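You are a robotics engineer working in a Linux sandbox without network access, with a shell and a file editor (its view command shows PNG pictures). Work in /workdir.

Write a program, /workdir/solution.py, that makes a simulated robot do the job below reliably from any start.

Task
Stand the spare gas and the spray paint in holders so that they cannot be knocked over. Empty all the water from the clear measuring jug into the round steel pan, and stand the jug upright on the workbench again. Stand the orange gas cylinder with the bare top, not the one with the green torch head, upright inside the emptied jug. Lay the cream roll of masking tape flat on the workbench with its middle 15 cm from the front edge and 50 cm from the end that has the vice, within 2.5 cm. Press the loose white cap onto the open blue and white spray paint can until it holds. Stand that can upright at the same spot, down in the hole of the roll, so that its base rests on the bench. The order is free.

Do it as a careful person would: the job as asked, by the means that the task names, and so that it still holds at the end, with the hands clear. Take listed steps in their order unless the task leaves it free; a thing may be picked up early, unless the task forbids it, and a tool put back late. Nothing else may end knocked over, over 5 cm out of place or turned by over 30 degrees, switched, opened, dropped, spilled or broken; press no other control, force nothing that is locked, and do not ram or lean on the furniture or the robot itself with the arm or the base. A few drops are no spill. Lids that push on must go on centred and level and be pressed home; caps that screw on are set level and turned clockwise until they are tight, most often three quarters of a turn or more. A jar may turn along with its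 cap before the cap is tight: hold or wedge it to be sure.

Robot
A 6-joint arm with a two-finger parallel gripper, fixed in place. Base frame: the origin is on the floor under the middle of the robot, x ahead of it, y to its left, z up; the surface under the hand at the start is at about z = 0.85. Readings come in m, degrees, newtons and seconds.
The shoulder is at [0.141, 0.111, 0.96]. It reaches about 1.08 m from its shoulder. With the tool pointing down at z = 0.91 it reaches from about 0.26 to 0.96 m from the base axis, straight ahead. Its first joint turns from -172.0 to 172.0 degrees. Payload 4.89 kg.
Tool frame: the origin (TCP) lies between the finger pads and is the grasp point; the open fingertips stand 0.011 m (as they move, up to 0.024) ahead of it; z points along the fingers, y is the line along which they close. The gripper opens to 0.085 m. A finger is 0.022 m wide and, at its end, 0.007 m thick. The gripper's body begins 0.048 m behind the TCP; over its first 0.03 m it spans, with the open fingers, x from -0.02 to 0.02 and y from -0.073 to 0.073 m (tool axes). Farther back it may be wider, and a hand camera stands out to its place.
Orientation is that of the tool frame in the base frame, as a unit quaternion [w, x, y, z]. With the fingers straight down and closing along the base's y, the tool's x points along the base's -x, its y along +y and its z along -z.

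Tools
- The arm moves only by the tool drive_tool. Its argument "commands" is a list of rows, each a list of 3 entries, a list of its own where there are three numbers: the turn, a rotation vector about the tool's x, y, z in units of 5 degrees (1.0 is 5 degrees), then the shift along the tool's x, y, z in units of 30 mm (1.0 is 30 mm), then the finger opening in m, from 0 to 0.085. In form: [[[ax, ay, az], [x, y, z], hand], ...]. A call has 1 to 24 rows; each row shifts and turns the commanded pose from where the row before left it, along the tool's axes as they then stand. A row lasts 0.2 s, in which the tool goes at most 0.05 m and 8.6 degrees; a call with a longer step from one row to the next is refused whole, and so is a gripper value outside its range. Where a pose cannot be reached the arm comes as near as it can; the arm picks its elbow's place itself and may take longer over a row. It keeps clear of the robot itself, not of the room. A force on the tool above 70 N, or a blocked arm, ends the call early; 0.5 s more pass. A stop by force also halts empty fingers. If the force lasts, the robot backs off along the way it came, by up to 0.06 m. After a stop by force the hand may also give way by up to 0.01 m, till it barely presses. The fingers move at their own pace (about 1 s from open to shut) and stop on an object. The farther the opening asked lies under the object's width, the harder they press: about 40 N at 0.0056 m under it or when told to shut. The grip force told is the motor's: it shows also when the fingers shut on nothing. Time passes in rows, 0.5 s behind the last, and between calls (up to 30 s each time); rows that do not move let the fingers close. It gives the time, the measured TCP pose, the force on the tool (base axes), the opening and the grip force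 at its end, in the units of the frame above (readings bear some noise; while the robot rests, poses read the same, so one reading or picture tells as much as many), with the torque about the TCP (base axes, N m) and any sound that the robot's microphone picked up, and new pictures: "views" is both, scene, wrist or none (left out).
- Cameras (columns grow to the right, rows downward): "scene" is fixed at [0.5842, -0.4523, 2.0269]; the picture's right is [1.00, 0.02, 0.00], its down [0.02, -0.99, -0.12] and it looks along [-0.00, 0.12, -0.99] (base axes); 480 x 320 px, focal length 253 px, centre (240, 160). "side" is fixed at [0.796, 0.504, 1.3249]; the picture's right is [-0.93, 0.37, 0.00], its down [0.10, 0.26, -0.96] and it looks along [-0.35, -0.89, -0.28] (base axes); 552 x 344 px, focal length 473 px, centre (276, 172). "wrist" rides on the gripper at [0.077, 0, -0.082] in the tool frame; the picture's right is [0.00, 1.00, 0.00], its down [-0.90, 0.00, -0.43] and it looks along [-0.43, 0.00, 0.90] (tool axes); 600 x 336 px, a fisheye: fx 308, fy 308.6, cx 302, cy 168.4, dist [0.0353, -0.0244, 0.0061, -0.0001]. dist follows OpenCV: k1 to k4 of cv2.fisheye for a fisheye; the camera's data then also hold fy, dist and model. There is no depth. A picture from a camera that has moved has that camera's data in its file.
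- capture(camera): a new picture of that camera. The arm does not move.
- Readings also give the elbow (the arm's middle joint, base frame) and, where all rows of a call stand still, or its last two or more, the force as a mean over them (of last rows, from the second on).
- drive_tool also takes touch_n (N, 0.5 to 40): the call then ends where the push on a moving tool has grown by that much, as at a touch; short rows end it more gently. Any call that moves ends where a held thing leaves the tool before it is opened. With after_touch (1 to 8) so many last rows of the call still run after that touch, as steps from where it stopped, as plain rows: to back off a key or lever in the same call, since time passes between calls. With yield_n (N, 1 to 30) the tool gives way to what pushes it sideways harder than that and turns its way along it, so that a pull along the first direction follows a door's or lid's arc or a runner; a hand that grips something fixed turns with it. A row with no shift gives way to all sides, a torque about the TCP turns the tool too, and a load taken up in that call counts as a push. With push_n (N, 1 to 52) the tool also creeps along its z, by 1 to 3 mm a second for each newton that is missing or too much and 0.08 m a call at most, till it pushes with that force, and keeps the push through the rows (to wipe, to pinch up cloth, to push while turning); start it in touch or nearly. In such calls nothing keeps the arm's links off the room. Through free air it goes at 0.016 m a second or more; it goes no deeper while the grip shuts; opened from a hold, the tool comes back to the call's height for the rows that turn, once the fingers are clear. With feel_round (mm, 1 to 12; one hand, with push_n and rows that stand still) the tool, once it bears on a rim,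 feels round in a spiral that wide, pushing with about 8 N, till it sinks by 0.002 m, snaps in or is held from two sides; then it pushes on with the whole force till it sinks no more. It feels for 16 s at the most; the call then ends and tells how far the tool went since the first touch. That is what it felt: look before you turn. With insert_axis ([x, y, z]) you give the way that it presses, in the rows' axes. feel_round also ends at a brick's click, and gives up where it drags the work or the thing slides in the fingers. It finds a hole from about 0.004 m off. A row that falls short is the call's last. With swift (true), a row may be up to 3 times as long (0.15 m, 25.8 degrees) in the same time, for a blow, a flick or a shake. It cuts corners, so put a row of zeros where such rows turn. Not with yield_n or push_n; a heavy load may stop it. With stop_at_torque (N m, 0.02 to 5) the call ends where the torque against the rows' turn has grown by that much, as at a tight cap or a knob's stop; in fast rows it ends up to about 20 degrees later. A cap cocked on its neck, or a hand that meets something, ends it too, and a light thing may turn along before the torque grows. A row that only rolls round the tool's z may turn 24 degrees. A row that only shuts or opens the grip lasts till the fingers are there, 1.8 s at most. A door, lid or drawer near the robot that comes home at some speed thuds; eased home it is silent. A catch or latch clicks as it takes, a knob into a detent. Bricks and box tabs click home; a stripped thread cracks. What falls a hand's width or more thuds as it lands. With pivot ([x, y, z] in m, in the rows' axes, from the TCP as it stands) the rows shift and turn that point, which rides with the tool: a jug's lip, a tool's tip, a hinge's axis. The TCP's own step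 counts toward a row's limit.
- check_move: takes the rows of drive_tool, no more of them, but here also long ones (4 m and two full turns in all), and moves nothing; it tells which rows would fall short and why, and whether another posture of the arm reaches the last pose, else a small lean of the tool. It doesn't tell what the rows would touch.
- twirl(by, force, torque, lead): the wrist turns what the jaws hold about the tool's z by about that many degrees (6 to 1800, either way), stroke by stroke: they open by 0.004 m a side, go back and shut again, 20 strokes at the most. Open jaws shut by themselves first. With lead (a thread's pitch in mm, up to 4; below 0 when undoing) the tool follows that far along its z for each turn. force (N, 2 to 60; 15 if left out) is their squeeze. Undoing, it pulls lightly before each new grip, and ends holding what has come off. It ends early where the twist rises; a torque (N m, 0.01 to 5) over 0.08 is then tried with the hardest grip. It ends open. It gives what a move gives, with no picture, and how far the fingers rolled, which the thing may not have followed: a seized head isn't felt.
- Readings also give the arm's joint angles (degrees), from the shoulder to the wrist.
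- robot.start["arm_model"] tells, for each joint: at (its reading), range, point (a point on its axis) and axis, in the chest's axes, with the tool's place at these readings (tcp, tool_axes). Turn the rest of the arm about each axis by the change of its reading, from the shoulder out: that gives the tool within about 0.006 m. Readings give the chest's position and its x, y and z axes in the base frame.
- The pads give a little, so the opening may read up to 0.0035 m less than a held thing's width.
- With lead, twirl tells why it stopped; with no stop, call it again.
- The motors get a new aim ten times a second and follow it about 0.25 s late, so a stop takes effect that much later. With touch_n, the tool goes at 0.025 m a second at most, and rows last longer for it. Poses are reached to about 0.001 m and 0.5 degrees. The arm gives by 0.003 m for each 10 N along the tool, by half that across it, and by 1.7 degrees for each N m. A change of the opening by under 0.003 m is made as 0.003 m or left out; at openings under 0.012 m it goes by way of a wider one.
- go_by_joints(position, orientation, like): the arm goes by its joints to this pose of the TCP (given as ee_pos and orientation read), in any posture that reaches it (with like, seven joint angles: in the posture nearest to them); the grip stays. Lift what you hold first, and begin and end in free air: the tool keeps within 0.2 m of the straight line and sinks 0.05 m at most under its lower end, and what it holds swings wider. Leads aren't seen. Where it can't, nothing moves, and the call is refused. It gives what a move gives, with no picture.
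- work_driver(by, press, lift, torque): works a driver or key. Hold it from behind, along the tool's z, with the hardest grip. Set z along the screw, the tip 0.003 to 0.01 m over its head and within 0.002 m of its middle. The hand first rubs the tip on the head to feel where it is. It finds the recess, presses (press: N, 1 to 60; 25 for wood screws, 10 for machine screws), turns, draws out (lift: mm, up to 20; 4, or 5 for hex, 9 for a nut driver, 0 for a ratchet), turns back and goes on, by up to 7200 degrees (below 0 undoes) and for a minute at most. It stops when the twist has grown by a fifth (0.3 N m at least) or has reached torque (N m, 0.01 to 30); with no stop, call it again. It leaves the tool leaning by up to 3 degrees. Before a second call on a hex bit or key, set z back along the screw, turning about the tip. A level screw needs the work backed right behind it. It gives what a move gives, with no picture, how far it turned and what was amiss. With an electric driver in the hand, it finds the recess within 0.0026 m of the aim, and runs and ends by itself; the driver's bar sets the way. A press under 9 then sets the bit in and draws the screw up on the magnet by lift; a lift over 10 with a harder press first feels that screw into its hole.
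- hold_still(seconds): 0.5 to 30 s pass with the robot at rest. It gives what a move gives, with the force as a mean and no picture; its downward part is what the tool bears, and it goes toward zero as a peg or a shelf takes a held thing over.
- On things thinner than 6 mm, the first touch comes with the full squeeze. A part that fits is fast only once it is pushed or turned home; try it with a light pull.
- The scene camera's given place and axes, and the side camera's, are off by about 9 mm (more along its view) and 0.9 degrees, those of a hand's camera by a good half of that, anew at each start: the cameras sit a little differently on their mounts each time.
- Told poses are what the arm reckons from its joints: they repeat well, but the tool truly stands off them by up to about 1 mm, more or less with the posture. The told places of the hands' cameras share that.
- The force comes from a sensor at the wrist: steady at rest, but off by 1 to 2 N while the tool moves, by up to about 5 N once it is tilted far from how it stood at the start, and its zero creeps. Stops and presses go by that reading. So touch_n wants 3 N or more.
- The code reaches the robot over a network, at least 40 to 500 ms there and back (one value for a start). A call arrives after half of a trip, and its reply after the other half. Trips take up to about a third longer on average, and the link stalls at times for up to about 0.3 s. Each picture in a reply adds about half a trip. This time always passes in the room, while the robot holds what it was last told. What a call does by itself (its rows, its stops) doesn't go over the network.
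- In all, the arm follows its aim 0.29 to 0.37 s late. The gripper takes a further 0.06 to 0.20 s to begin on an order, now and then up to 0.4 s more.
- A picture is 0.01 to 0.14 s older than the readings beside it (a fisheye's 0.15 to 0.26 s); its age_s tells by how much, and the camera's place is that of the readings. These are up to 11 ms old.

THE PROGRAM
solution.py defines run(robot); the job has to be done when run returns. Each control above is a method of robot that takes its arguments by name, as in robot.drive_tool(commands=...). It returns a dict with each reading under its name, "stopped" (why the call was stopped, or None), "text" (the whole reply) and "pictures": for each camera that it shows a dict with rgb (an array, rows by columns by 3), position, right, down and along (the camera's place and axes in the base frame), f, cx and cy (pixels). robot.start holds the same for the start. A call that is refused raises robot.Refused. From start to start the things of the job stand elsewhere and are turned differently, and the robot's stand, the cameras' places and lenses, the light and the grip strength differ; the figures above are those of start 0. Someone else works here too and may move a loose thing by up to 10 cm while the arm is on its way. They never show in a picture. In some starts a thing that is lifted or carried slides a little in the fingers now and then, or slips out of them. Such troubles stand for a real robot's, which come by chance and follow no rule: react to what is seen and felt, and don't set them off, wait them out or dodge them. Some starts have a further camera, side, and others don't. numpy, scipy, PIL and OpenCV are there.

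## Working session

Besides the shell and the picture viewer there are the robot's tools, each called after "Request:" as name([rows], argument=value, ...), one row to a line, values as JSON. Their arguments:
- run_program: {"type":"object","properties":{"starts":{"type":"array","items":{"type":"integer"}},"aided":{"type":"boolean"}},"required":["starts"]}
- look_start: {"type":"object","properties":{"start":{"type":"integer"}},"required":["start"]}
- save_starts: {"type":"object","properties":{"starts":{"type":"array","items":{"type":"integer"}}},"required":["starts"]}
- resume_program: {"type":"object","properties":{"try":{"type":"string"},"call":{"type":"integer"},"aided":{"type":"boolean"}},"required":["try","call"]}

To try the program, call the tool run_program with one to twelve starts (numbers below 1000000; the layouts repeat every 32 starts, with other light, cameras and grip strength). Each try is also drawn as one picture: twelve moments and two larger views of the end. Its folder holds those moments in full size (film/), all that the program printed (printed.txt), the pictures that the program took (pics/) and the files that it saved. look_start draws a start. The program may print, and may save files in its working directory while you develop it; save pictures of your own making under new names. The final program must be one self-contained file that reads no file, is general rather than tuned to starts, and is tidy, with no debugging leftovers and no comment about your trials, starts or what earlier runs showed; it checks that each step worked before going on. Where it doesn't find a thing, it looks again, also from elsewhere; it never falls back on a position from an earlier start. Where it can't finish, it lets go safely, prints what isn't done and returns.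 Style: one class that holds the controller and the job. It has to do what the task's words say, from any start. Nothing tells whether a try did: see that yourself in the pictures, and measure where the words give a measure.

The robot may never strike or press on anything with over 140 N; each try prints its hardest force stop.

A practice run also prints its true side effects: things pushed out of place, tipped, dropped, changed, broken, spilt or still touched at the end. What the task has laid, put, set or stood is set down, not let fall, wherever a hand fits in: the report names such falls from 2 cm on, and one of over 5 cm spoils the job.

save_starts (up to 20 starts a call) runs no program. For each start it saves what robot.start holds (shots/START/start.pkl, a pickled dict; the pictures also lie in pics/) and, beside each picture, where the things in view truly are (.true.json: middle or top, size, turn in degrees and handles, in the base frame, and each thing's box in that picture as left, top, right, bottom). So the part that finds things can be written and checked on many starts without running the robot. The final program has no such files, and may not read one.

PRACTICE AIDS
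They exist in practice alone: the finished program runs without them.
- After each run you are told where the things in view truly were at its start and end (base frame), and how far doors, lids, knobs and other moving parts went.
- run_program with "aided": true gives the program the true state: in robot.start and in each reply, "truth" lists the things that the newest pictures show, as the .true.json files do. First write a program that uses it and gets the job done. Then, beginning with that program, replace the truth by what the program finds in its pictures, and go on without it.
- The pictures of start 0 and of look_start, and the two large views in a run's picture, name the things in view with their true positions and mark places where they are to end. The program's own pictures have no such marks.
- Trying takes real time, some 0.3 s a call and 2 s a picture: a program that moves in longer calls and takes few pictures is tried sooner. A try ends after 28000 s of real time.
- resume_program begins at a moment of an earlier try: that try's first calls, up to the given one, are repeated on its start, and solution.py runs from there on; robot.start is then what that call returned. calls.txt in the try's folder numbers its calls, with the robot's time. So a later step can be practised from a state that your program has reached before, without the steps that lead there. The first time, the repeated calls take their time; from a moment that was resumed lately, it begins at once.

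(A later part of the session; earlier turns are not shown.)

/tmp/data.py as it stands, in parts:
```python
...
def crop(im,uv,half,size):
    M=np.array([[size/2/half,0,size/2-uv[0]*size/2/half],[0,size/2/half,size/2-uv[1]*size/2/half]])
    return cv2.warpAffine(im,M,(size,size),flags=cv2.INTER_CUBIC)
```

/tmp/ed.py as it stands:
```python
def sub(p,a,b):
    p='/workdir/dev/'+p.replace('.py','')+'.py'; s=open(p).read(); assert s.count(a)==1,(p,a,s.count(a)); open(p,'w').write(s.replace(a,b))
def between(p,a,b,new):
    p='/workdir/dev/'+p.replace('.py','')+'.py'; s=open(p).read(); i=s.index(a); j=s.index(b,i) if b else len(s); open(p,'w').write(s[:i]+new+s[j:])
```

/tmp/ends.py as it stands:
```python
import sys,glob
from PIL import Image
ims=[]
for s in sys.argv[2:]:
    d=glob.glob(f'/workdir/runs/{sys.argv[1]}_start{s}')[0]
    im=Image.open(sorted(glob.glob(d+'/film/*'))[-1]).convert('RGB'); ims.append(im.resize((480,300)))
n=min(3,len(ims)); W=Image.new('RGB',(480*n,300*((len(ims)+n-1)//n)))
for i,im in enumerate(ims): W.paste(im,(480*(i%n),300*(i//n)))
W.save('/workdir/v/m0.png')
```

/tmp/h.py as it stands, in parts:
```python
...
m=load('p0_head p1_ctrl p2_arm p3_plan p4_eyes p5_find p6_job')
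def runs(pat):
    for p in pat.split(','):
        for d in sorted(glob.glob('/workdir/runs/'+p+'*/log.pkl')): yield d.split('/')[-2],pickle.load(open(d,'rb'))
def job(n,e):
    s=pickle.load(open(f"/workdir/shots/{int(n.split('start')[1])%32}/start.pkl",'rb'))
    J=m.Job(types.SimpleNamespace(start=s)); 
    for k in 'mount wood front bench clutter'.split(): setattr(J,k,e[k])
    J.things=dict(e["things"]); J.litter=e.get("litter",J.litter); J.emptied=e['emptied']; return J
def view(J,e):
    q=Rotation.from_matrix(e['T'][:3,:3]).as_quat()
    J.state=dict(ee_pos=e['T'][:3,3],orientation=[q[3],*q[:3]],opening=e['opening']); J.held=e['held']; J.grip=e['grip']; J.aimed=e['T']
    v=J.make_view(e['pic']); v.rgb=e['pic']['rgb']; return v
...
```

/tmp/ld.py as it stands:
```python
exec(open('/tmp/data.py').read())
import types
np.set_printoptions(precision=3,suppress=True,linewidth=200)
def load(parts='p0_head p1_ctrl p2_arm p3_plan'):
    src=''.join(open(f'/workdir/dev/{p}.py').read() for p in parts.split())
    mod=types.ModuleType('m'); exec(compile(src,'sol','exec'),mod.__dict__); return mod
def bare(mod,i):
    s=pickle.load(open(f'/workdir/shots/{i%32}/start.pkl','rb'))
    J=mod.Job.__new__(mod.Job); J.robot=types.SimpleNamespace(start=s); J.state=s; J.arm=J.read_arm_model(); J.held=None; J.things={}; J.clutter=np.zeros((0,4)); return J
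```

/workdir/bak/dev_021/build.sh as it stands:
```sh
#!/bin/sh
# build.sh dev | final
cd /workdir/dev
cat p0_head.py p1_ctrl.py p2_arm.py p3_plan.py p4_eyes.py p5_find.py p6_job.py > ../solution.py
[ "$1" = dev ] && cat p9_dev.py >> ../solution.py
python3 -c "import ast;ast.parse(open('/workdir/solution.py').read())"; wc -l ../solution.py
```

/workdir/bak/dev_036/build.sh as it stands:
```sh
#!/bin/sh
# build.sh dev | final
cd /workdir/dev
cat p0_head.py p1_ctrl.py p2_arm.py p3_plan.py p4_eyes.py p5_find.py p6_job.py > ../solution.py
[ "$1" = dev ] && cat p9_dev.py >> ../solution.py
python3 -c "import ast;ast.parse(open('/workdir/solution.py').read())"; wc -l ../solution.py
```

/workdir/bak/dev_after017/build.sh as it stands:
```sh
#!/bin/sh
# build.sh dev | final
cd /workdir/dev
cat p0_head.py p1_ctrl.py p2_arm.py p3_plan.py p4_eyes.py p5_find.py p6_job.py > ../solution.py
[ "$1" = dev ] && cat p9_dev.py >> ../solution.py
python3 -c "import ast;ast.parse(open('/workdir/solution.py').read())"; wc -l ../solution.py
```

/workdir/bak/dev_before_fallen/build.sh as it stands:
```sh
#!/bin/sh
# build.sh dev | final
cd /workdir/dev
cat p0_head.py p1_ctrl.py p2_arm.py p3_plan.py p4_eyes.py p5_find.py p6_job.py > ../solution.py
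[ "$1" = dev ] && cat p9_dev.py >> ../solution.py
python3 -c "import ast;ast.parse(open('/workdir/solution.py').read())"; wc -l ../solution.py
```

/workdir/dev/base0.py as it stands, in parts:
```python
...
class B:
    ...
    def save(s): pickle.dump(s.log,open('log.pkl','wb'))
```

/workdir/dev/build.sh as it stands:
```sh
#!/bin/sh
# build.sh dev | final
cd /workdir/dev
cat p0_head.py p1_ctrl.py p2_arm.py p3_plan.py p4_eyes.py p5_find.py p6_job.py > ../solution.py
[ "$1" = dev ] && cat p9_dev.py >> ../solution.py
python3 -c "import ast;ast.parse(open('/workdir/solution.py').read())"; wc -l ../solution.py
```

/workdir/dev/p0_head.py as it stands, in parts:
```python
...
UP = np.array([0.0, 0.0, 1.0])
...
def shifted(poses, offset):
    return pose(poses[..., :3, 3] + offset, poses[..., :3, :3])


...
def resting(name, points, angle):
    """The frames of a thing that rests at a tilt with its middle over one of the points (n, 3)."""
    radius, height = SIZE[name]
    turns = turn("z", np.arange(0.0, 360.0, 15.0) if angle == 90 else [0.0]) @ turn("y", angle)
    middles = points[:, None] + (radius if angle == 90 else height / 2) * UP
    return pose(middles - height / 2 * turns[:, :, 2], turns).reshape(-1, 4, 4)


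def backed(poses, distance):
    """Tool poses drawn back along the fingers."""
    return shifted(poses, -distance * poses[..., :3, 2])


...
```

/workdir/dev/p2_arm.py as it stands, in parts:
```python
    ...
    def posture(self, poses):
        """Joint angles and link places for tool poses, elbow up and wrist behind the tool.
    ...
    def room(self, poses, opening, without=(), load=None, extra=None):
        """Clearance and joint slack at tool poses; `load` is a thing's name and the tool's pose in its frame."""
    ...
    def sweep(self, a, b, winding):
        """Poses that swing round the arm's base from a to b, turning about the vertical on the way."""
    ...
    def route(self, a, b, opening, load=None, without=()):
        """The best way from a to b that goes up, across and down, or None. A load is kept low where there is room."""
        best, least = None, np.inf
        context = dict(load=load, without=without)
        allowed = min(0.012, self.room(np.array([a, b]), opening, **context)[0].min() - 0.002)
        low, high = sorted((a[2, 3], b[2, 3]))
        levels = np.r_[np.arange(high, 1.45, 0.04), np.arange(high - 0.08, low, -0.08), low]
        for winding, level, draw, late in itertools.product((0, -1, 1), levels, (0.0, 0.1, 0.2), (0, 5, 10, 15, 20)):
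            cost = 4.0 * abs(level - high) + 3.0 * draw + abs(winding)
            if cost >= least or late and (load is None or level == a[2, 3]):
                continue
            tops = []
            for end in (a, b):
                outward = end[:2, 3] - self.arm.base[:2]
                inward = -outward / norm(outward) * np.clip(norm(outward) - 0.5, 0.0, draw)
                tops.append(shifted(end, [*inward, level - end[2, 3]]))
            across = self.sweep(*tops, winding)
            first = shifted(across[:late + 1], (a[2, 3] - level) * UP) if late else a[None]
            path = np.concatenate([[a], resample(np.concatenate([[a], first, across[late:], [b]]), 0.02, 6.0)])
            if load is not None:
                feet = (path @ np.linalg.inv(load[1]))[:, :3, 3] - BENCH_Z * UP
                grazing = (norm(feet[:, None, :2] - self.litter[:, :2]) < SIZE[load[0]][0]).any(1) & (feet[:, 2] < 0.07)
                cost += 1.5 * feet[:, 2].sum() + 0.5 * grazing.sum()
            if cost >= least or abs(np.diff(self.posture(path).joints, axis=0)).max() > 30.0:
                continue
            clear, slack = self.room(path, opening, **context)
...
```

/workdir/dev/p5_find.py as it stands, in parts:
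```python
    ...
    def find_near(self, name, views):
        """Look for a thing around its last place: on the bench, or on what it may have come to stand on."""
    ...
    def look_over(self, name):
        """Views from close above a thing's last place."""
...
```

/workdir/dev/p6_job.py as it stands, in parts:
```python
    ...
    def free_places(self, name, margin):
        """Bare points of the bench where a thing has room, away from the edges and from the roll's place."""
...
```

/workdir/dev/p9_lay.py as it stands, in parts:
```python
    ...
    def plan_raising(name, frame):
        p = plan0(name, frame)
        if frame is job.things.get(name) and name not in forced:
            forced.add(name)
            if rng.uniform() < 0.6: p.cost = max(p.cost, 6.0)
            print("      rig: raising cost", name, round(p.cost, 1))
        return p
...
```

```bash
cd /workdir; grep -A16 "SLIP(made) can" runs/038_start440/out.txt | cut -c1-135; echo ...; grep -B2 -A3 -m4 "Trouble: the fingers" runs/038_start440/out.txt | tail -7 | cut -c1-135;  echo; grep -A19 "683.2" runs/038_start442/out.txt | cut -c1-135
```

```text
      SLIP(made) can 323.9 [ 0.636 -0.405  0.883] 90 az-radial 52
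Trouble: the can slipped out of the fingers
   [28] 330.2 locate can [0.5447, -0.4078, 0.883] e1.17 c0.75 FALLEN90 err 7.2 TILT 76
   [30] 340.5 locate can [0.5398, -0.4069, 0.883] e1.06 c0.56 FALLEN90 err 2.7 TILT 76
      rig: raising cost can 6.0
      feel None short 0.0056 [-0.4, -0.3, 0.6]
Trouble: the fingers met something on their way to the can
   [32] 386.8 locate/stand_can can [0.5402, -0.407, 0.883] e1.03 c0.59 FALLEN90 err 3.1 TILT 76
      feel None short 0.0117 [0.6, -0.7, 1.0]
Trouble: the fingers met something on their way to the can
   [34] 412.0 locate can [0.5402, -0.4071, 0.883] e1.03 c0.61 FALLEN90 err 3.1 TILT 76
      feel None short 0.0116 [0.0, -1.1, 1.8]
Trouble: the fingers met something on their way to the can
   [36] 458.4 locate/stand_can can [0.5398, -0.4067, 0.883] e1.03 c0.60 FALLEN90 err 3.5 TILT 77
      feel None short 0.0113 [0.1, -0.7, 1.2]
Trouble: the fingers met something on their way to the can
   [38] 505.3 locate can [0.5395, -0.4068, 0.883] e1.05 c0.60 FALLEN90 err 3.0 TILT 77
...
Trouble: the fingers met something on their way to the can
   [36] 458.4 locate/stand_can can [0.5398, -0.4067, 0.883] e1.03 c0.60 FALLEN90 err 3.5 TILT 77
      feel None short 0.0113 [0.1, -0.7, 1.2]
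Trouble: the fingers met something on their way to the can
   [38] 505.3 locate can [0.5395, -0.4068, 0.883] e1.05 c0.60 FALLEN90 err 3.0 TILT 77
      feel None short 0.0109 [-0.2, -0.4, 1.7]
Trouble: the fingers met something on their way to the can

      SLIP(made) cap 683.2 [ 0.318 -0.578  0.876] 180 az-radial 61
Trouble: the cap slipped out of the fingers
   [44] 693.0 locate cap [0.3177, -0.5796, 0.85] e0.86 c0.19 err 115.1
   [45] 698.8 locate cap [0.3177, -0.5777, 0.901] e1.77 c0.68 FALLEN180 err 113.6
   [47] 711.0 locate cap [0.3174, -0.5777, 0.901] e1.76 c0.76 FALLEN180 err 113.4
      rig: raising cost cap 6.0
      feel cap short 0.0121 [-0.1, -0.3, 0.1]
   [49] 781.1 locate cap [0.6098, -0.4109, 0.901] e1.80 c0.73 FALLEN180 err 369.9
      feel cap short 0.0057 [-1.1, -2.4, 2.3]
   [51] 830.6 locate cap [0.6129, -0.472, 0.883] e1.92 c0.87 FALLEN90 err 1.0 TILT 90
      feel cap short 0.0119 [-0.4, 0.0, 0.5]
   [53] 896.2 locate cap [0.6316, -0.4226, 0.883] e1.85 c0.85 FALLEN90 err 1.0 TILT 90
      feel cap short 0.0118 [-0.7, -0.3, -0.1]
   [55] 965.1 locate cap [0.3541, -0.6991, 0.883] e1.89 c0.86 FALLEN90 err 0.4 TILT 90
      feel cap short 0.0079 [0.4, -3.0, 2.4]
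Trouble: no free way for the arm
Trouble: no free way for the arm
Trouble: no free way for the arm
Trouble: no free way for the arm
Trouble: no free way for the arm
```

```bash
cd /workdir && cat > /tmp/c3.py <<'E'
exec(open('/tmp/h.py').read())
(n,L),=list(runs('038_start442'))
e=L[55]; J=job(n,e); V=[view(J,x) for x in L[54:56]]; J.upset=True
J.things['cap']=J.find_near('cap',V); p=J.plan_raising('cap',J.things['cap']); J.things['cap']=p.tipped
a=m.backed(p.path[-1],.07); J.aimed=a; J.held=None
print(len(L),'cost',p.cost,a[:3,3],a[:3,2],J.posture(a).joints)
up=m.shifted(a,np.linspace(0,.3,7)[:,None]*m.UP)
print('up',*J.room(up,.085),J.posture(up).slack)
def travel(t,without=()):
    print('target',t[:3,3],J.posture(t).joints,J.room(t[None],.085),J.route(J.aimed,t,.085) is None)
    for w in (0,-1,1):
        path=J.sweep(m.shifted(a,(t[2,3]-a[2,3])*m.UP),t,w); c,s=J.room(path,.085); print(w,c.min().round(3),c.argmin(),s.min().round(1),s.argmin(),J.posture(path).joints[s.argmin()],abs(np.diff(J.posture(path).joints,axis=0)).max().round())
J.travel=travel; J.look=lambda:None; J.calibrate=lambda v:None
J.look_over('cap')
E
python3 /tmp/c3.py
```

```text
58 cost 2.9256017879762775 [ 0.274 -0.745  0.913] [ 0.734  0.424 -0.53 ] [-96.638  62.37   34.432  53.12   47.118  35.472]
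up [0.025 0.032 0.057 0.078 0.101 0.123 0.138] [ 20.432  14.655   5.048 -14.    -14.    -14.    -14.   ] [ 20.432  14.655   5.048 -14.    -14.    -14.    -14.   ]
target [ 0.328 -0.729  1.018] [-79.762  55.36   23.361  63.121  90.     -0.   ] (array([0.099]), array([9.361])) True
0 0.059 2 -14.0 2 [-95.03   71.079   0.     28.575  52.029  33.875] 10.0
-1 0.043 18 -5.5 9 [-83.367  27.057  94.924 163.985  86.847 176.505] 348.0
1 0.004 7 -14.0 1 [-93.38   71.913   0.     22.497  58.688  23.998] 342.0
```

```bash
cd /workdir && python3 - <<'E'
exec(open('/tmp/ed.py').read())
sub('p2_arm','''        """The best way from a to b that goes up, across and down, or None. A load is kept low where there is room."""
''','''        """The best way from a to b that goes up, across and down, or None.

        A load is kept low where there is room. An empty hand that can't go straight up goes up aslant.
        """
''')
sub('p2_arm','''            cost = 4.0 * abs(level - high) + 3.0 * draw + abs(winding)
            if cost >= least or late and (load is None or level == a[2, 3]):
''','''            cost = 4.0 * abs(level - high) + 3.0 * draw + abs(winding) + (8.0 if late and not load else 0.0)
            if cost >= least or late and level == a[2, 3]:
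''')
sub('p2_arm','(a[2, 3] - level) * UP) if late else a[None]','(a[2, 3] - level) * UP) if late and load else a[None]')
E
python3 /tmp/c3.py | grep target; cat > /tmp/c4.py <<'E'
exec(open('/tmp/h.py').read())
import collections
rng=np.random.default_rng(1); C=collections.Counter()
for n,L in list(runs('030')):
    for name,tag in (('cap','press_cap'),('can','stand_can'),('gas','stand_gas')):
        e=[e for e in L if tag in e['tag']][0]
        for trial in range(25):
            J=job(n,e); view(J,e); J.held=None
            pts=J.free_places(name,.04); fr=m.resting(name,pts[rng.integers(len(pts))][None],180 if name=='cap' and trial%2 else 90)
            J.things[name]=f=fr[rng.integers(len(fr))]
            p=J.plan_raising(name,f)
            if not p.cost<9: C[name,'no plan']+=1; continue
            J.follow=lambda path,*a,**k: setattr(J,'aimed',path[-1]); J.look=lambda:None; J.calibrate=lambda v:None
            try: J.look_over(name); J.travel(m.shifted(m.backed(p.path[0],.07),.05*m.UP))
            except RuntimeError as x: C[name,'in '+str(x)]+=1; continue
            J.things[name]=p.tipped; J.aimed=m.backed(p.path[-1],.07)
            try: J.look_over(name); C[name,'ok']+=1
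            except RuntimeError as x: C[name,'out '+str(x)]+=1
print(C)
E
timeout 550 python3 /tmp/c4.py
```

```text
target [ 0.328 -0.729  1.018] [-79.762  55.36   23.361  63.121  90.     -0.   ] (array([0.099]), array([9.361])) False
Counter({('cap', 'no plan'): 180, ('gas', 'no plan'): 169, ('can', 'no plan'): 164, ('can', 'ok'): 61, ('gas', 'ok'): 56, ('cap', 'ok'): 44, ('cap', 'out no free way for the arm'): 1})
```

```bash
cd /workdir && dev/build.sh final && awk 'length>120{print "long",NR}' solution.py; grep -c -E "pickle|truth|rig" solution.py; grep -n "rig" solution.py | grep -v -E "right|origin" ; cp solution.py bak/final_039.py; cp -r dev bak/dev_039
```

```text
1439 ../solution.py
11
```

Request:
run_program(starts=[600,601,602,603,604,605,606,607,608,609,610,611], aided=false)

```text
start 600: the program ran to its end; ended at 454 s after 180 calls; force stops 0; side effects: none; picture: runs/039_start600/film.png
truly, at the start (base frame, m): measuring jug middle [0.552, -0.196, 0.922], turned 57.0 degrees; quench pan middle [0.61, -0.643, 0.9], turned 162.0 degrees; workbench top top [0.813, -0.318, 0.85], turned -135.0 degrees; gas cylinder middle [0.738, -0.136, 0.988], turned -67.0 degrees; masking tape middle [0.318, -0.701, 0.862], turned -41.0 degrees; spray can middle [0.517, -0.422, 0.939], turned -86.0 degrees
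truly, at the end (base frame, m): measuring jug middle [0.565, -0.216, 0.922], turned 41.0 degrees; quench pan middle [0.61, -0.643, 0.9], turned 162.0 degrees; workbench top top [0.813, -0.318, 0.85], turned -135.0 degrees; gas cylinder middle [0.555, -0.227, 0.992], turned -83.0 degrees; masking tape middle [0.355, -0.422, 0.862], turned -60.0 degrees; spray can middle [0.356, -0.422, 0.939], turned -85.0 degrees; lid middle [0.356, -0.422, 1.023], turned -119.0 degrees
truly, parts that move: vice jaw slides from 0 (shut) to 80 (open) mm: 0 at the start, 0 to 0 on the way, 0 at the end; vice screw bar turns from 0 (shut) to 200 (open) degrees: 0 at the start, 0 to 0 on the way, 0 at the end
Trouble: the gas slipped out of the fingers
The job is done.

start 601: the program ran to its end; ended at 527 s after 189 calls; force stops 0; side effects: none; picture: runs/039_start601/film.png
truly, at the start (base frame, m): measuring jug middle [0.665, -0.298, 0.922], turned -56.0 degrees; quench pan middle [0.581, -0.598, 0.9], turned 59.0 degrees; workbench top top [0.849, -0.353, 0.85], turned -135.0 degrees; gas cylinder middle [0.761, -0.184, 0.988], turned -145.0 degrees; masking tape middle [0.361, -0.86, 0.862], turned -117.0 degrees; spray can middle [0.496, -0.223, 0.939], turned 149.0 degrees; vice jaw middle [0.063, -0.587, 0.92], slid to 0.0 (shut 0.0, open 0.08); vice screw bar middle [0.011, -0.534, 0.896], turned to 0.0 degrees (shut 0.0, open 200.0); lid middle [0.248, -0.488, 0.876], turned -135.0 degrees
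truly, at the end (base frame, m): measuring jug middle [0.672, -0.318, 0.922], turned -100.0 degrees; quench pan middle [0.581, -0.598, 0.9], turned 59.0 degrees; workbench top top [0.849, -0.353, 0.85], turned -135.0 degrees; gas cylinder middle [0.677, -0.306, 0.992], turned -69.0 degrees; masking tape middle [0.389, -0.458, 0.862], turned -87.0 degrees; spray can middle [0.391, -0.457, 0.939], turned 134.0 degrees; lid middle [0.391, -0.457, 1.023], turned -119.0 degrees; brazed steel bracket middle [0.866, -0.412, 0.94], turned -135.0 degrees; welding magnet middle [0.886, -0.408, 0.925], turned -135.0 degrees; fire brick middle [0.856, -0.414, 0.882], turned -156.0 degrees
truly, parts that move: vice jaw slides from 0 (shut) to 80 (open) mm: 0 at the start, 0 to 0 on the way, 0 at the end; vice screw bar turns from 0 (shut) to 200 (open) degrees: 0 at the start, 0 to 0 on the way, 0 at the end
The job is done.

start 602: the program ran to its end; ended at 384 s after 154 calls; force stops 0; side effects: none; picture: runs/039_start602/film.png
truly, at the start (base frame, m): measuring jug middle [0.588, -0.181, 0.922], turned 41.0 degrees; quench pan middle [0.627, -0.699, 0.9], turned 44.0 degrees; workbench top top [0.849, -0.353, 0.85], turned -135.0 degrees; gas cylinder middle [0.839, -0.195, 0.988], turned -28.0 degrees; masking tape middle [0.436, -0.475, 0.862], turned 139.0 degrees; spray can middle [0.443, -0.317, 0.939], turned 125.0 degrees
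truly, at the end (base frame, m): measuring jug middle [0.619, -0.185, 0.922], turned 61.0 degrees; quench pan middle [0.627, -0.699, 0.9], turned 44.0 degrees; workbench top top [0.849, -0.353, 0.85], turned -135.0 degrees; gas cylinder middle [0.611, -0.197, 0.992], turned -28.0 degrees; masking tape middle [0.389, -0.459, 0.862], turned 170.0 degrees; spray can middle [0.389, -0.458, 0.939], turned 125.0 degrees; lid middle [0.389, -0.458, 1.023], turned -120.0 degrees
truly, parts that move: vice jaw slides from 0 (shut) to 80 (open) mm: 0 at the start, 0 to 0 on the way, 0 at the end; vice screw bar turns from 0 (shut) to 200 (open) degrees: 0 at the start, 0 to 0 on the way, 0 at the end
The job is done.

start 603: the program ran to its end; ended at 447 s after 170 calls; force stops 0; side effects: none; picture: runs/039_start603/film.png
truly, at the start (base frame, m): measuring jug middle [0.518, -0.238, 0.922], turned -37.0 degrees; quench pan middle [0.643, -0.626, 0.9], turned 149.0 degrees; workbench top top [0.849, -0.354, 0.85], turned -135.0 degrees; gas cylinder middle [0.798, -0.233, 0.988], turned -69.0 degrees; masking tape middle [0.292, -0.61, 0.862], turned -145.0 degrees; spray can middle [0.498, -0.4, 0.939], turned -134.0 degrees
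truly, at the end (base frame, m): measuring jug middle [0.555, -0.25, 0.922], turned 41.0 degrees; quench pan middle [0.643, -0.626, 0.9], turned 149.0 degrees; workbench top top [0.849, -0.354, 0.85], turned -135.0 degrees; gas cylinder middle [0.545, -0.262, 0.992], turned -69.0 degrees; masking tape middle [0.388, -0.458, 0.862], turned -56.0 degrees; spray can middle [0.388, -0.456, 0.939], turned -134.0 degrees; lid middle [0.388, -0.456, 1.023], turned -119.0 degrees
truly, parts that move: vice jaw slides from 0 (shut) to 80 (open) mm: 0 at the start, 0 to 0 on the way, 0 at the end; vice screw bar turns from 0 (shut) to 200 (open) degrees: 0 at the start, 0 to 0 on the way, 0 at the end
The job is done.

start 604: the program ran to its end; ended at 455 s after 173 calls; force stops 0; side effects: none; picture: runs/039_start604/film.png
truly, at the start (base frame, m): measuring jug middle [0.599, -0.22, 0.922], turned 137.0 degrees; quench pan middle [0.572, -0.836, 0.9], turned -16.0 degrees; workbench top top [0.849, -0.424, 0.85], turned -135.0 degrees; gas cylinder middle [0.755, -0.101, 0.988], turned 38.0 degrees; masking tape middle [0.471, -0.556, 0.862], turned -58.0 degrees; spray can middle [0.482, -0.382, 0.939], turned 123.0 degrees
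truly, at the end (base frame, m): measuring jug middle [0.639, -0.234, 0.922], turned -139.0 degrees; quench pan middle [0.572, -0.836, 0.9], turned -16.0 degrees; workbench top top [0.849, -0.424, 0.85], turned -135.0 degrees; gas cylinder middle [0.654, -0.226, 0.992], turned 38.0 degrees; masking tape middle [0.39, -0.529, 0.862], turned -28.0 degrees; spray can middle [0.391, -0.529, 0.939], turned 123.0 degrees
truly, parts that move: vice jaw slides from 0 (shut) to 80 (open) mm: 0 at the start, 0 to 0 on the way, 0 at the end; vice screw bar turns from 0 (shut) to 200 (open) degrees: 0 at the start, 0 to 0 on the way, 0 at the end
The job is done.

start 605: the program ran to its end; ended at 395 s after 157 calls; force stops 0; side effects: none; picture: runs/039_start605/film.png
truly, at the start (base frame, m): measuring jug middle [0.644, -0.313, 0.922], turned 61.0 degrees; quench pan middle [0.648, -0.745, 0.9], turned 62.0 degrees; workbench top top [0.884, -0.389, 0.85], turned -135.0 degrees; gas cylinder middle [0.858, -0.12, 0.988], turned 27.0 degrees; masking tape middle [0.364, -0.838, 0.862], turned 51.0 degrees; spray can middle [0.46, -0.346, 0.939], turned -135.0 degrees
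truly, at the end (base frame, m): measuring jug middle [0.654, -0.308, 0.922], turned 59.0 degrees; quench pan middle [0.648, -0.745, 0.9], turned 62.0 degrees; workbench top top [0.884, -0.389, 0.85], turned -135.0 degrees; gas cylinder middle [0.649, -0.323, 0.992], turned 27.0 degrees; masking tape middle [0.424, -0.498, 0.862], turned 141.0 degrees; spray can middle [0.424, -0.496, 0.939], turned -135.0 degrees; lid middle [0.424, -0.496, 1.023], turned -119.0 degrees; brazed steel bracket middle [0.901, -0.448, 0.94], turned -135.0 degrees; welding magnet middle [0.922, -0.444, 0.925], turned -135.0 degrees
truly, parts that move: vice jaw slides from 0 (shut) to 80 (open) mm: 0 at the start, 0 to 0 on the way, 0 at the end; vice screw bar turns from 0 (shut) to 200 (open) degrees: 0 at the start, 0 to 0 on the way, 0 at the end
The job is done.

start 606: the program ran to its end; ended at 492 s after 175 calls; force stops 0; side effects: none; picture: runs/039_start606/film.png
truly, at the start (base frame, m): measuring jug middle [0.601, -0.223, 0.922], turned -100.0 degrees; quench pan middle [0.559, -0.75, 0.9], turned 109.0 degrees; workbench top top [0.813, -0.318, 0.85], turned -135.0 degrees; gas cylinder middle [0.704, 0.037, 0.988], turned -87.0 degrees; masking tape middle [0.495, -0.411, 0.862], turned -20.0 degrees; spray can middle [0.394, -0.217, 0.939], turned -122.0 degrees; lid middle [0.212, -0.453, 0.876], turned -135.0 degrees; vice jaw middle [0.028, -0.551, 0.92], slid to 0.0 (shut 0.0, open 0.08); vice screw bar middle [-0.025, -0.498, 0.896], turned to 0.0 degrees (shut 0.0, open 200.0)
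truly, at the end (base frame, m): measuring jug middle [0.583, -0.148, 0.922], turned 61.0 degrees; quench pan middle [0.559, -0.75, 0.9], turned 109.0 degrees; workbench top top [0.813, -0.318, 0.85], turned -135.0 degrees; gas cylinder middle [0.579, -0.163, 0.992], turned -102.0 degrees; masking tape middle [0.356, -0.423, 0.862], turned -19.0 degrees; spray can middle [0.357, -0.423, 0.939], turned -122.0 degrees; lid middle [0.357, -0.423, 1.023], turned -120.0 degrees
truly, parts that move: vice jaw slides from 0 (shut) to 80 (open) mm: 0 at the start, 0 to 0 on the way, 0 at the end; vice screw bar turns from 0 (shut) to 200 (open) degrees: 0 at the start, 0 to 0 on the way, 0 at the end
The job is done.

start 607: the program ran to its end; ended at 457 s after 181 calls; force stops 0; side effects: none; picture: runs/039_start607/film.png
truly, at the start (base frame, m): measuring jug middle [0.764, -0.13, 0.922], turned 39.0 degrees; quench pan middle [0.655, -0.673, 0.9], turned -138.0 degrees; workbench top top [0.849, -0.283, 0.85], turned -135.0 degrees; gas cylinder middle [0.484, -0.129, 0.988], turned -112.0 degrees; masking tape middle [0.337, -0.74, 0.862], turned -38.0 degrees; spray can middle [0.562, -0.424, 0.939], turned -128.0 degrees; lid middle [0.248, -0.417, 0.876], turned -135.0 degrees; vice jaw middle [0.063, -0.516, 0.92], slid to 0.0 (shut 0.0, open 0.08); vice screw bar middle [0.011, -0.463, 0.896], turned to 0.0 degrees (shut 0.0, open 200.0)
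truly, at the end (base frame, m): measuring jug middle [0.746, -0.03, 0.922], turned 61.0 degrees; quench pan middle [0.655, -0.673, 0.9], turned -138.0 degrees; workbench top top [0.849, -0.283, 0.85], turned -135.0 degrees; gas cylinder middle [0.738, -0.046, 0.992], turned -127.0 degrees; masking tape middle [0.39, -0.388, 0.862], turned -51.0 degrees; spray can middle [0.39, -0.388, 0.939], turned -127.0 degrees
truly, parts that move: vice jaw slides from 0 (shut) to 80 (open) mm: 0 at the start, 0 to 0 on the way, 0 at the end; vice screw bar turns from 0 (shut) to 200 (open) degrees: 0 at the start, 0 to 0 on the way, 0 at the end
The job is done.

start 608: the program ran to its end; ended at 408 s after 157 calls; force stops 0; side effects: none; picture: runs/039_start608/film.png
truly, at the start (base frame, m): measuring jug middle [0.594, -0.206, 0.922], turned -104.0 degrees; quench pan middle [0.593, -0.641, 0.9], turned -25.0 degrees; workbench top top [0.813, -0.318, 0.85], turned -135.0 degrees; gas cylinder middle [0.763, -0.076, 0.988], turned 127.0 degrees; masking tape middle [0.273, -0.554, 0.862], turned 50.0 degrees; spray can middle [0.45, -0.496, 0.939], turned -27.0 degrees; lid middle [0.212, -0.453, 0.876], turned -135.0 degrees; vice jaw middle [0.028, -0.551, 0.92], slid to 0.0 (shut 0.0, open 0.08); vice screw bar middle [-0.025, -0.498, 0.896], turned to 0.0 degrees (shut 0.0, open 200.0)
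truly, at the end (base frame, m): measuring jug middle [0.613, -0.216, 0.922], turned -103.0 degrees; quench pan middle [0.593, -0.641, 0.9], turned -25.0 degrees; workbench top top [0.813, -0.318, 0.85], turned -135.0 degrees; gas cylinder middle [0.62, -0.2, 0.992], turned 127.0 degrees; masking tape middle [0.359, -0.423, 0.862], turned 95.0 degrees; spray can middle [0.361, -0.419, 0.939], turned -26.0 degrees; lid middle [0.361, -0.419, 1.023], turned -119.0 degrees; brazed steel bracket middle [0.831, -0.377, 0.94], turned -135.0 degrees; welding magnet middle [0.851, -0.373, 0.925], turned -135.0 degrees
truly, parts that move: vice jaw slides from 0 (shut) to 80 (open) mm: 0 at the start, 0 to 0 on the way, 0 at the end; vice screw bar turns from 0 (shut) to 200 (open) degrees: 0 at the start, 0 to 0 on the way, 0 at the end
The job is done.

start 609: the program ran to its end; ended at 458 s after 173 calls; force stops 0; side effects: none; picture: runs/039_start609/film.png
truly, at the start (base frame, m): measuring jug middle [0.508, -0.186, 0.922], turned -115.0 degrees; quench pan middle [0.523, -0.736, 0.9], turned -38.0 degrees; workbench top top [0.813, -0.318, 0.85], turned -135.0 degrees; gas cylinder middle [0.685, -0.215, 0.988], turned -39.0 degrees; masking tape middle [0.356, -0.535, 0.862], turned 48.0 degrees; spray can middle [0.452, -0.377, 0.939], turned -134.0 degrees
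truly, at the end (base frame, m): measuring jug middle [0.525, -0.217, 0.922], turned 41.0 degrees; quench pan middle [0.523, -0.736, 0.9], turned -38.0 degrees; workbench top top [0.813, -0.318, 0.85], turned -135.0 degrees; gas cylinder middle [0.516, -0.231, 0.992], turned -39.0 degrees; masking tape middle [0.354, -0.423, 0.862], turned 18.0 degrees; spray can middle [0.356, -0.421, 0.939], turned -133.0 degrees; lid middle [0.356, -0.421, 1.023], turned -119.0 degrees
truly, parts that move: vice jaw slides from 0 (shut) to 80 (open) mm: 0 at the start, 0 to 0 on the way, 0 at the end; vice screw bar turns from 0 (shut) to 200 (open) degrees: 0 at the start, 0 to 0 on the way, 0 at the end
The job is done.

start 610: the program ran to its end; ended at 461 s after 173 calls; force stops 0; side effects: none; picture: runs/039_start610/film.png
truly, at the start (base frame, m): measuring jug middle [0.736, -0.347, 0.922], turned -132.0 degrees; quench pan middle [0.668, -0.798, 0.9], turned 1.0 degrees; workbench top top [0.849, -0.424, 0.85], turned -135.0 degrees; gas cylinder middle [0.657, -0.179, 0.988], turned 147.0 degrees; masking tape middle [0.34, -0.869, 0.862], turned -44.0 degrees; spray can middle [0.414, -0.363, 0.939], turned -1.0 degrees
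truly, at the end (base frame, m): measuring jug middle [0.659, -0.335, 0.922], turned -159.0 degrees; quench pan middle [0.668, -0.798, 0.9], turned 1.0 degrees; workbench top top [0.849, -0.424, 0.85], turned -135.0 degrees; gas cylinder middle [0.676, -0.333, 0.992], turned 133.0 degrees; masking tape middle [0.389, -0.527, 0.862], turned 77.0 degrees; spray can middle [0.388, -0.526, 0.939], turned -1.0 degrees; lid middle [0.388, -0.526, 1.023], turned -119.0 degrees; brazed steel bracket middle [0.866, -0.483, 0.94], turned -135.0 degrees; welding magnet middle [0.886, -0.479, 0.925], turned -135.0 degrees
truly, parts that move: vice jaw slides from 0 (shut) to 80 (open) mm: 0 at the start, 0 to 0 on the way, 0 at the end; vice screw bar turns from 0 (shut) to 200 (open) degrees: 0 at the start, 0 to 0 on the way, 0 at the end
The job is done.

start 611: the program ran to its end; ended at 512 s after 174 calls; force stops 0; side effects: none; picture: runs/039_start611/film.png
truly, at the start (base frame, m): measuring jug middle [0.624, -0.264, 0.922], turned -56.0 degrees; quench pan middle [0.69, -0.802, 0.9], turned -166.0 degrees; workbench top top [0.884, -0.389, 0.85], turned -135.0 degrees; gas cylinder middle [0.803, -0.1, 0.988], turned -73.0 degrees; masking tape middle [0.291, -0.67, 0.862], turned -37.0 degrees; spray can middle [0.474, -0.321, 0.939], turned -32.0 degrees
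truly, at the end (base frame, m): measuring jug middle [0.632, -0.242, 0.922], turned 60.0 degrees; quench pan middle [0.69, -0.802, 0.9], turned -166.0 degrees; workbench top top [0.884, -0.389, 0.85], turned -135.0 degrees; gas cylinder middle [0.625, -0.257, 0.992], turned -73.0 degrees; masking tape middle [0.424, -0.492, 0.862], turned -26.0 degrees; spray can middle [0.423, -0.49, 0.939], turned -64.0 degrees; lid middle [0.423, -0.49, 1.023], turned -120.0 degrees
truly, parts that move: vice jaw slides from 0 (shut) to 80 (open) mm: 0 at the start, 0 to 0 on the way, 0 at the end; vice screw bar turns from 0 (shut) to 200 (open) degrees: 0 at the start, 0 to 0 on the way, 0 at the end
The job is done.
```

```bash
cd /workdir && cmp solution.py bak/final_039.py && echo same && wc -l solution.py && python3 /tmp/ends.py 039 604 607 && ls -la v/m0.png
```

```text
same
1439 solution.py
-rw-r--r-- 1 agent agent 371439 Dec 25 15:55 v/m0.png
```

View /workdir/v/m0.png

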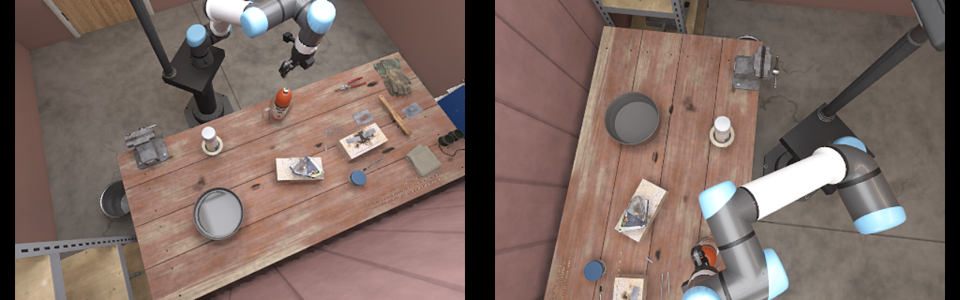

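```bash
cd /workdir && cat /tmp/ends.py; ls; ls tries 2>/dev/null | tail -20
```

```text
import sys,glob
from PIL import Image
ims=[]
for s in sys.argv[2:]:
    d=glob.glob(f'/workdir/runs/{sys.argv[1]}_start{s}')[0]
    im=Image.open(sorted(glob.glob(d+'/film/*'))[-1]).convert('RGB'); ims.append(im.resize((480,300)))
n=min(3,len(ims)); W=Image.new('RGB',(480*n,300*((len(ims)+n-1)//n)))
for i,im in enumerate(ims): W.paste(im,(480*(i%n),300*(i//n)))
W.save('/workdir/v/m0.png')
bak
dev
pics
runs
shots
solution.py
start0
v
```

```bash
cd /workdir && for s in 604 607; do ls runs/039_start$s runs/039_start$s/film; cat runs/039_start$s/printed.txt; ls runs/039_start$s/pics | tail -8; done
```

```text
runs/039_start604:
calls.txt
film
film.png
pics
printed.txt
solution.py

runs/039_start604/film:
00_0s.png
01_21s.png
02_64s.png
03_88s.png
04_116s.png
05_140s.png
06_165s.png
07_199s.png
08_256s.png
09_321s.png
10_380s.png
11_455s.png
The job is done.
190_wrist.json
190_wrist.png
203_wrist.json
203_wrist.png
205_wrist.json
205_wrist.png
208_wrist.json
208_wrist.png
runs/039_start607:
calls.txt
film
film.png
pics
printed.txt
solution.py

runs/039_start607/film:
00_0s.png
01_13s.png
02_64s.png
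03_81s.png
04_114s.png
05_136s.png
06_172s.png
07_206s.png
08_264s.png
09_313s.png
10_392s.png
11_457s.png
The job is done.
197_wrist.json
197_wrist.png
210_wrist.json
210_wrist.png
212_wrist.json
212_wrist.png
214_wrist.json
214_wrist.png
```

```bash
cd /workdir && python3 - <<'E'
from PIL import Image
import glob
W=Image.new('RGB',(1600,900))
for r,s in enumerate((604,607)):
    d=f'runs/039_start{s}'
    im=Image.open(sorted(glob.glob(d+'/film/*'))[-1]).convert('RGB')
    print(im.size)
    w,h=im.size
    cx,cy={604:(211/480,142/300),607:((722-480)/480,130/300)}[s]
    c=im.crop((int(cx*w-45),int(cy*h-50),int(cx*w+45),int(cy*h+50))).resize((400,445),Image.LANCZOS)
    W.paste(c,(0,450*r))
    ps=sorted(glob.glob(d+'/pics/*_wrist.png'))[-2:]
    for i,p in enumerate(ps):
        W.paste(Image.open(p).convert('RGB'),(400+600*i,450*r+50))
W.save('v/m1.png')
E
```

```text
(640, 400)
(640, 400)
```

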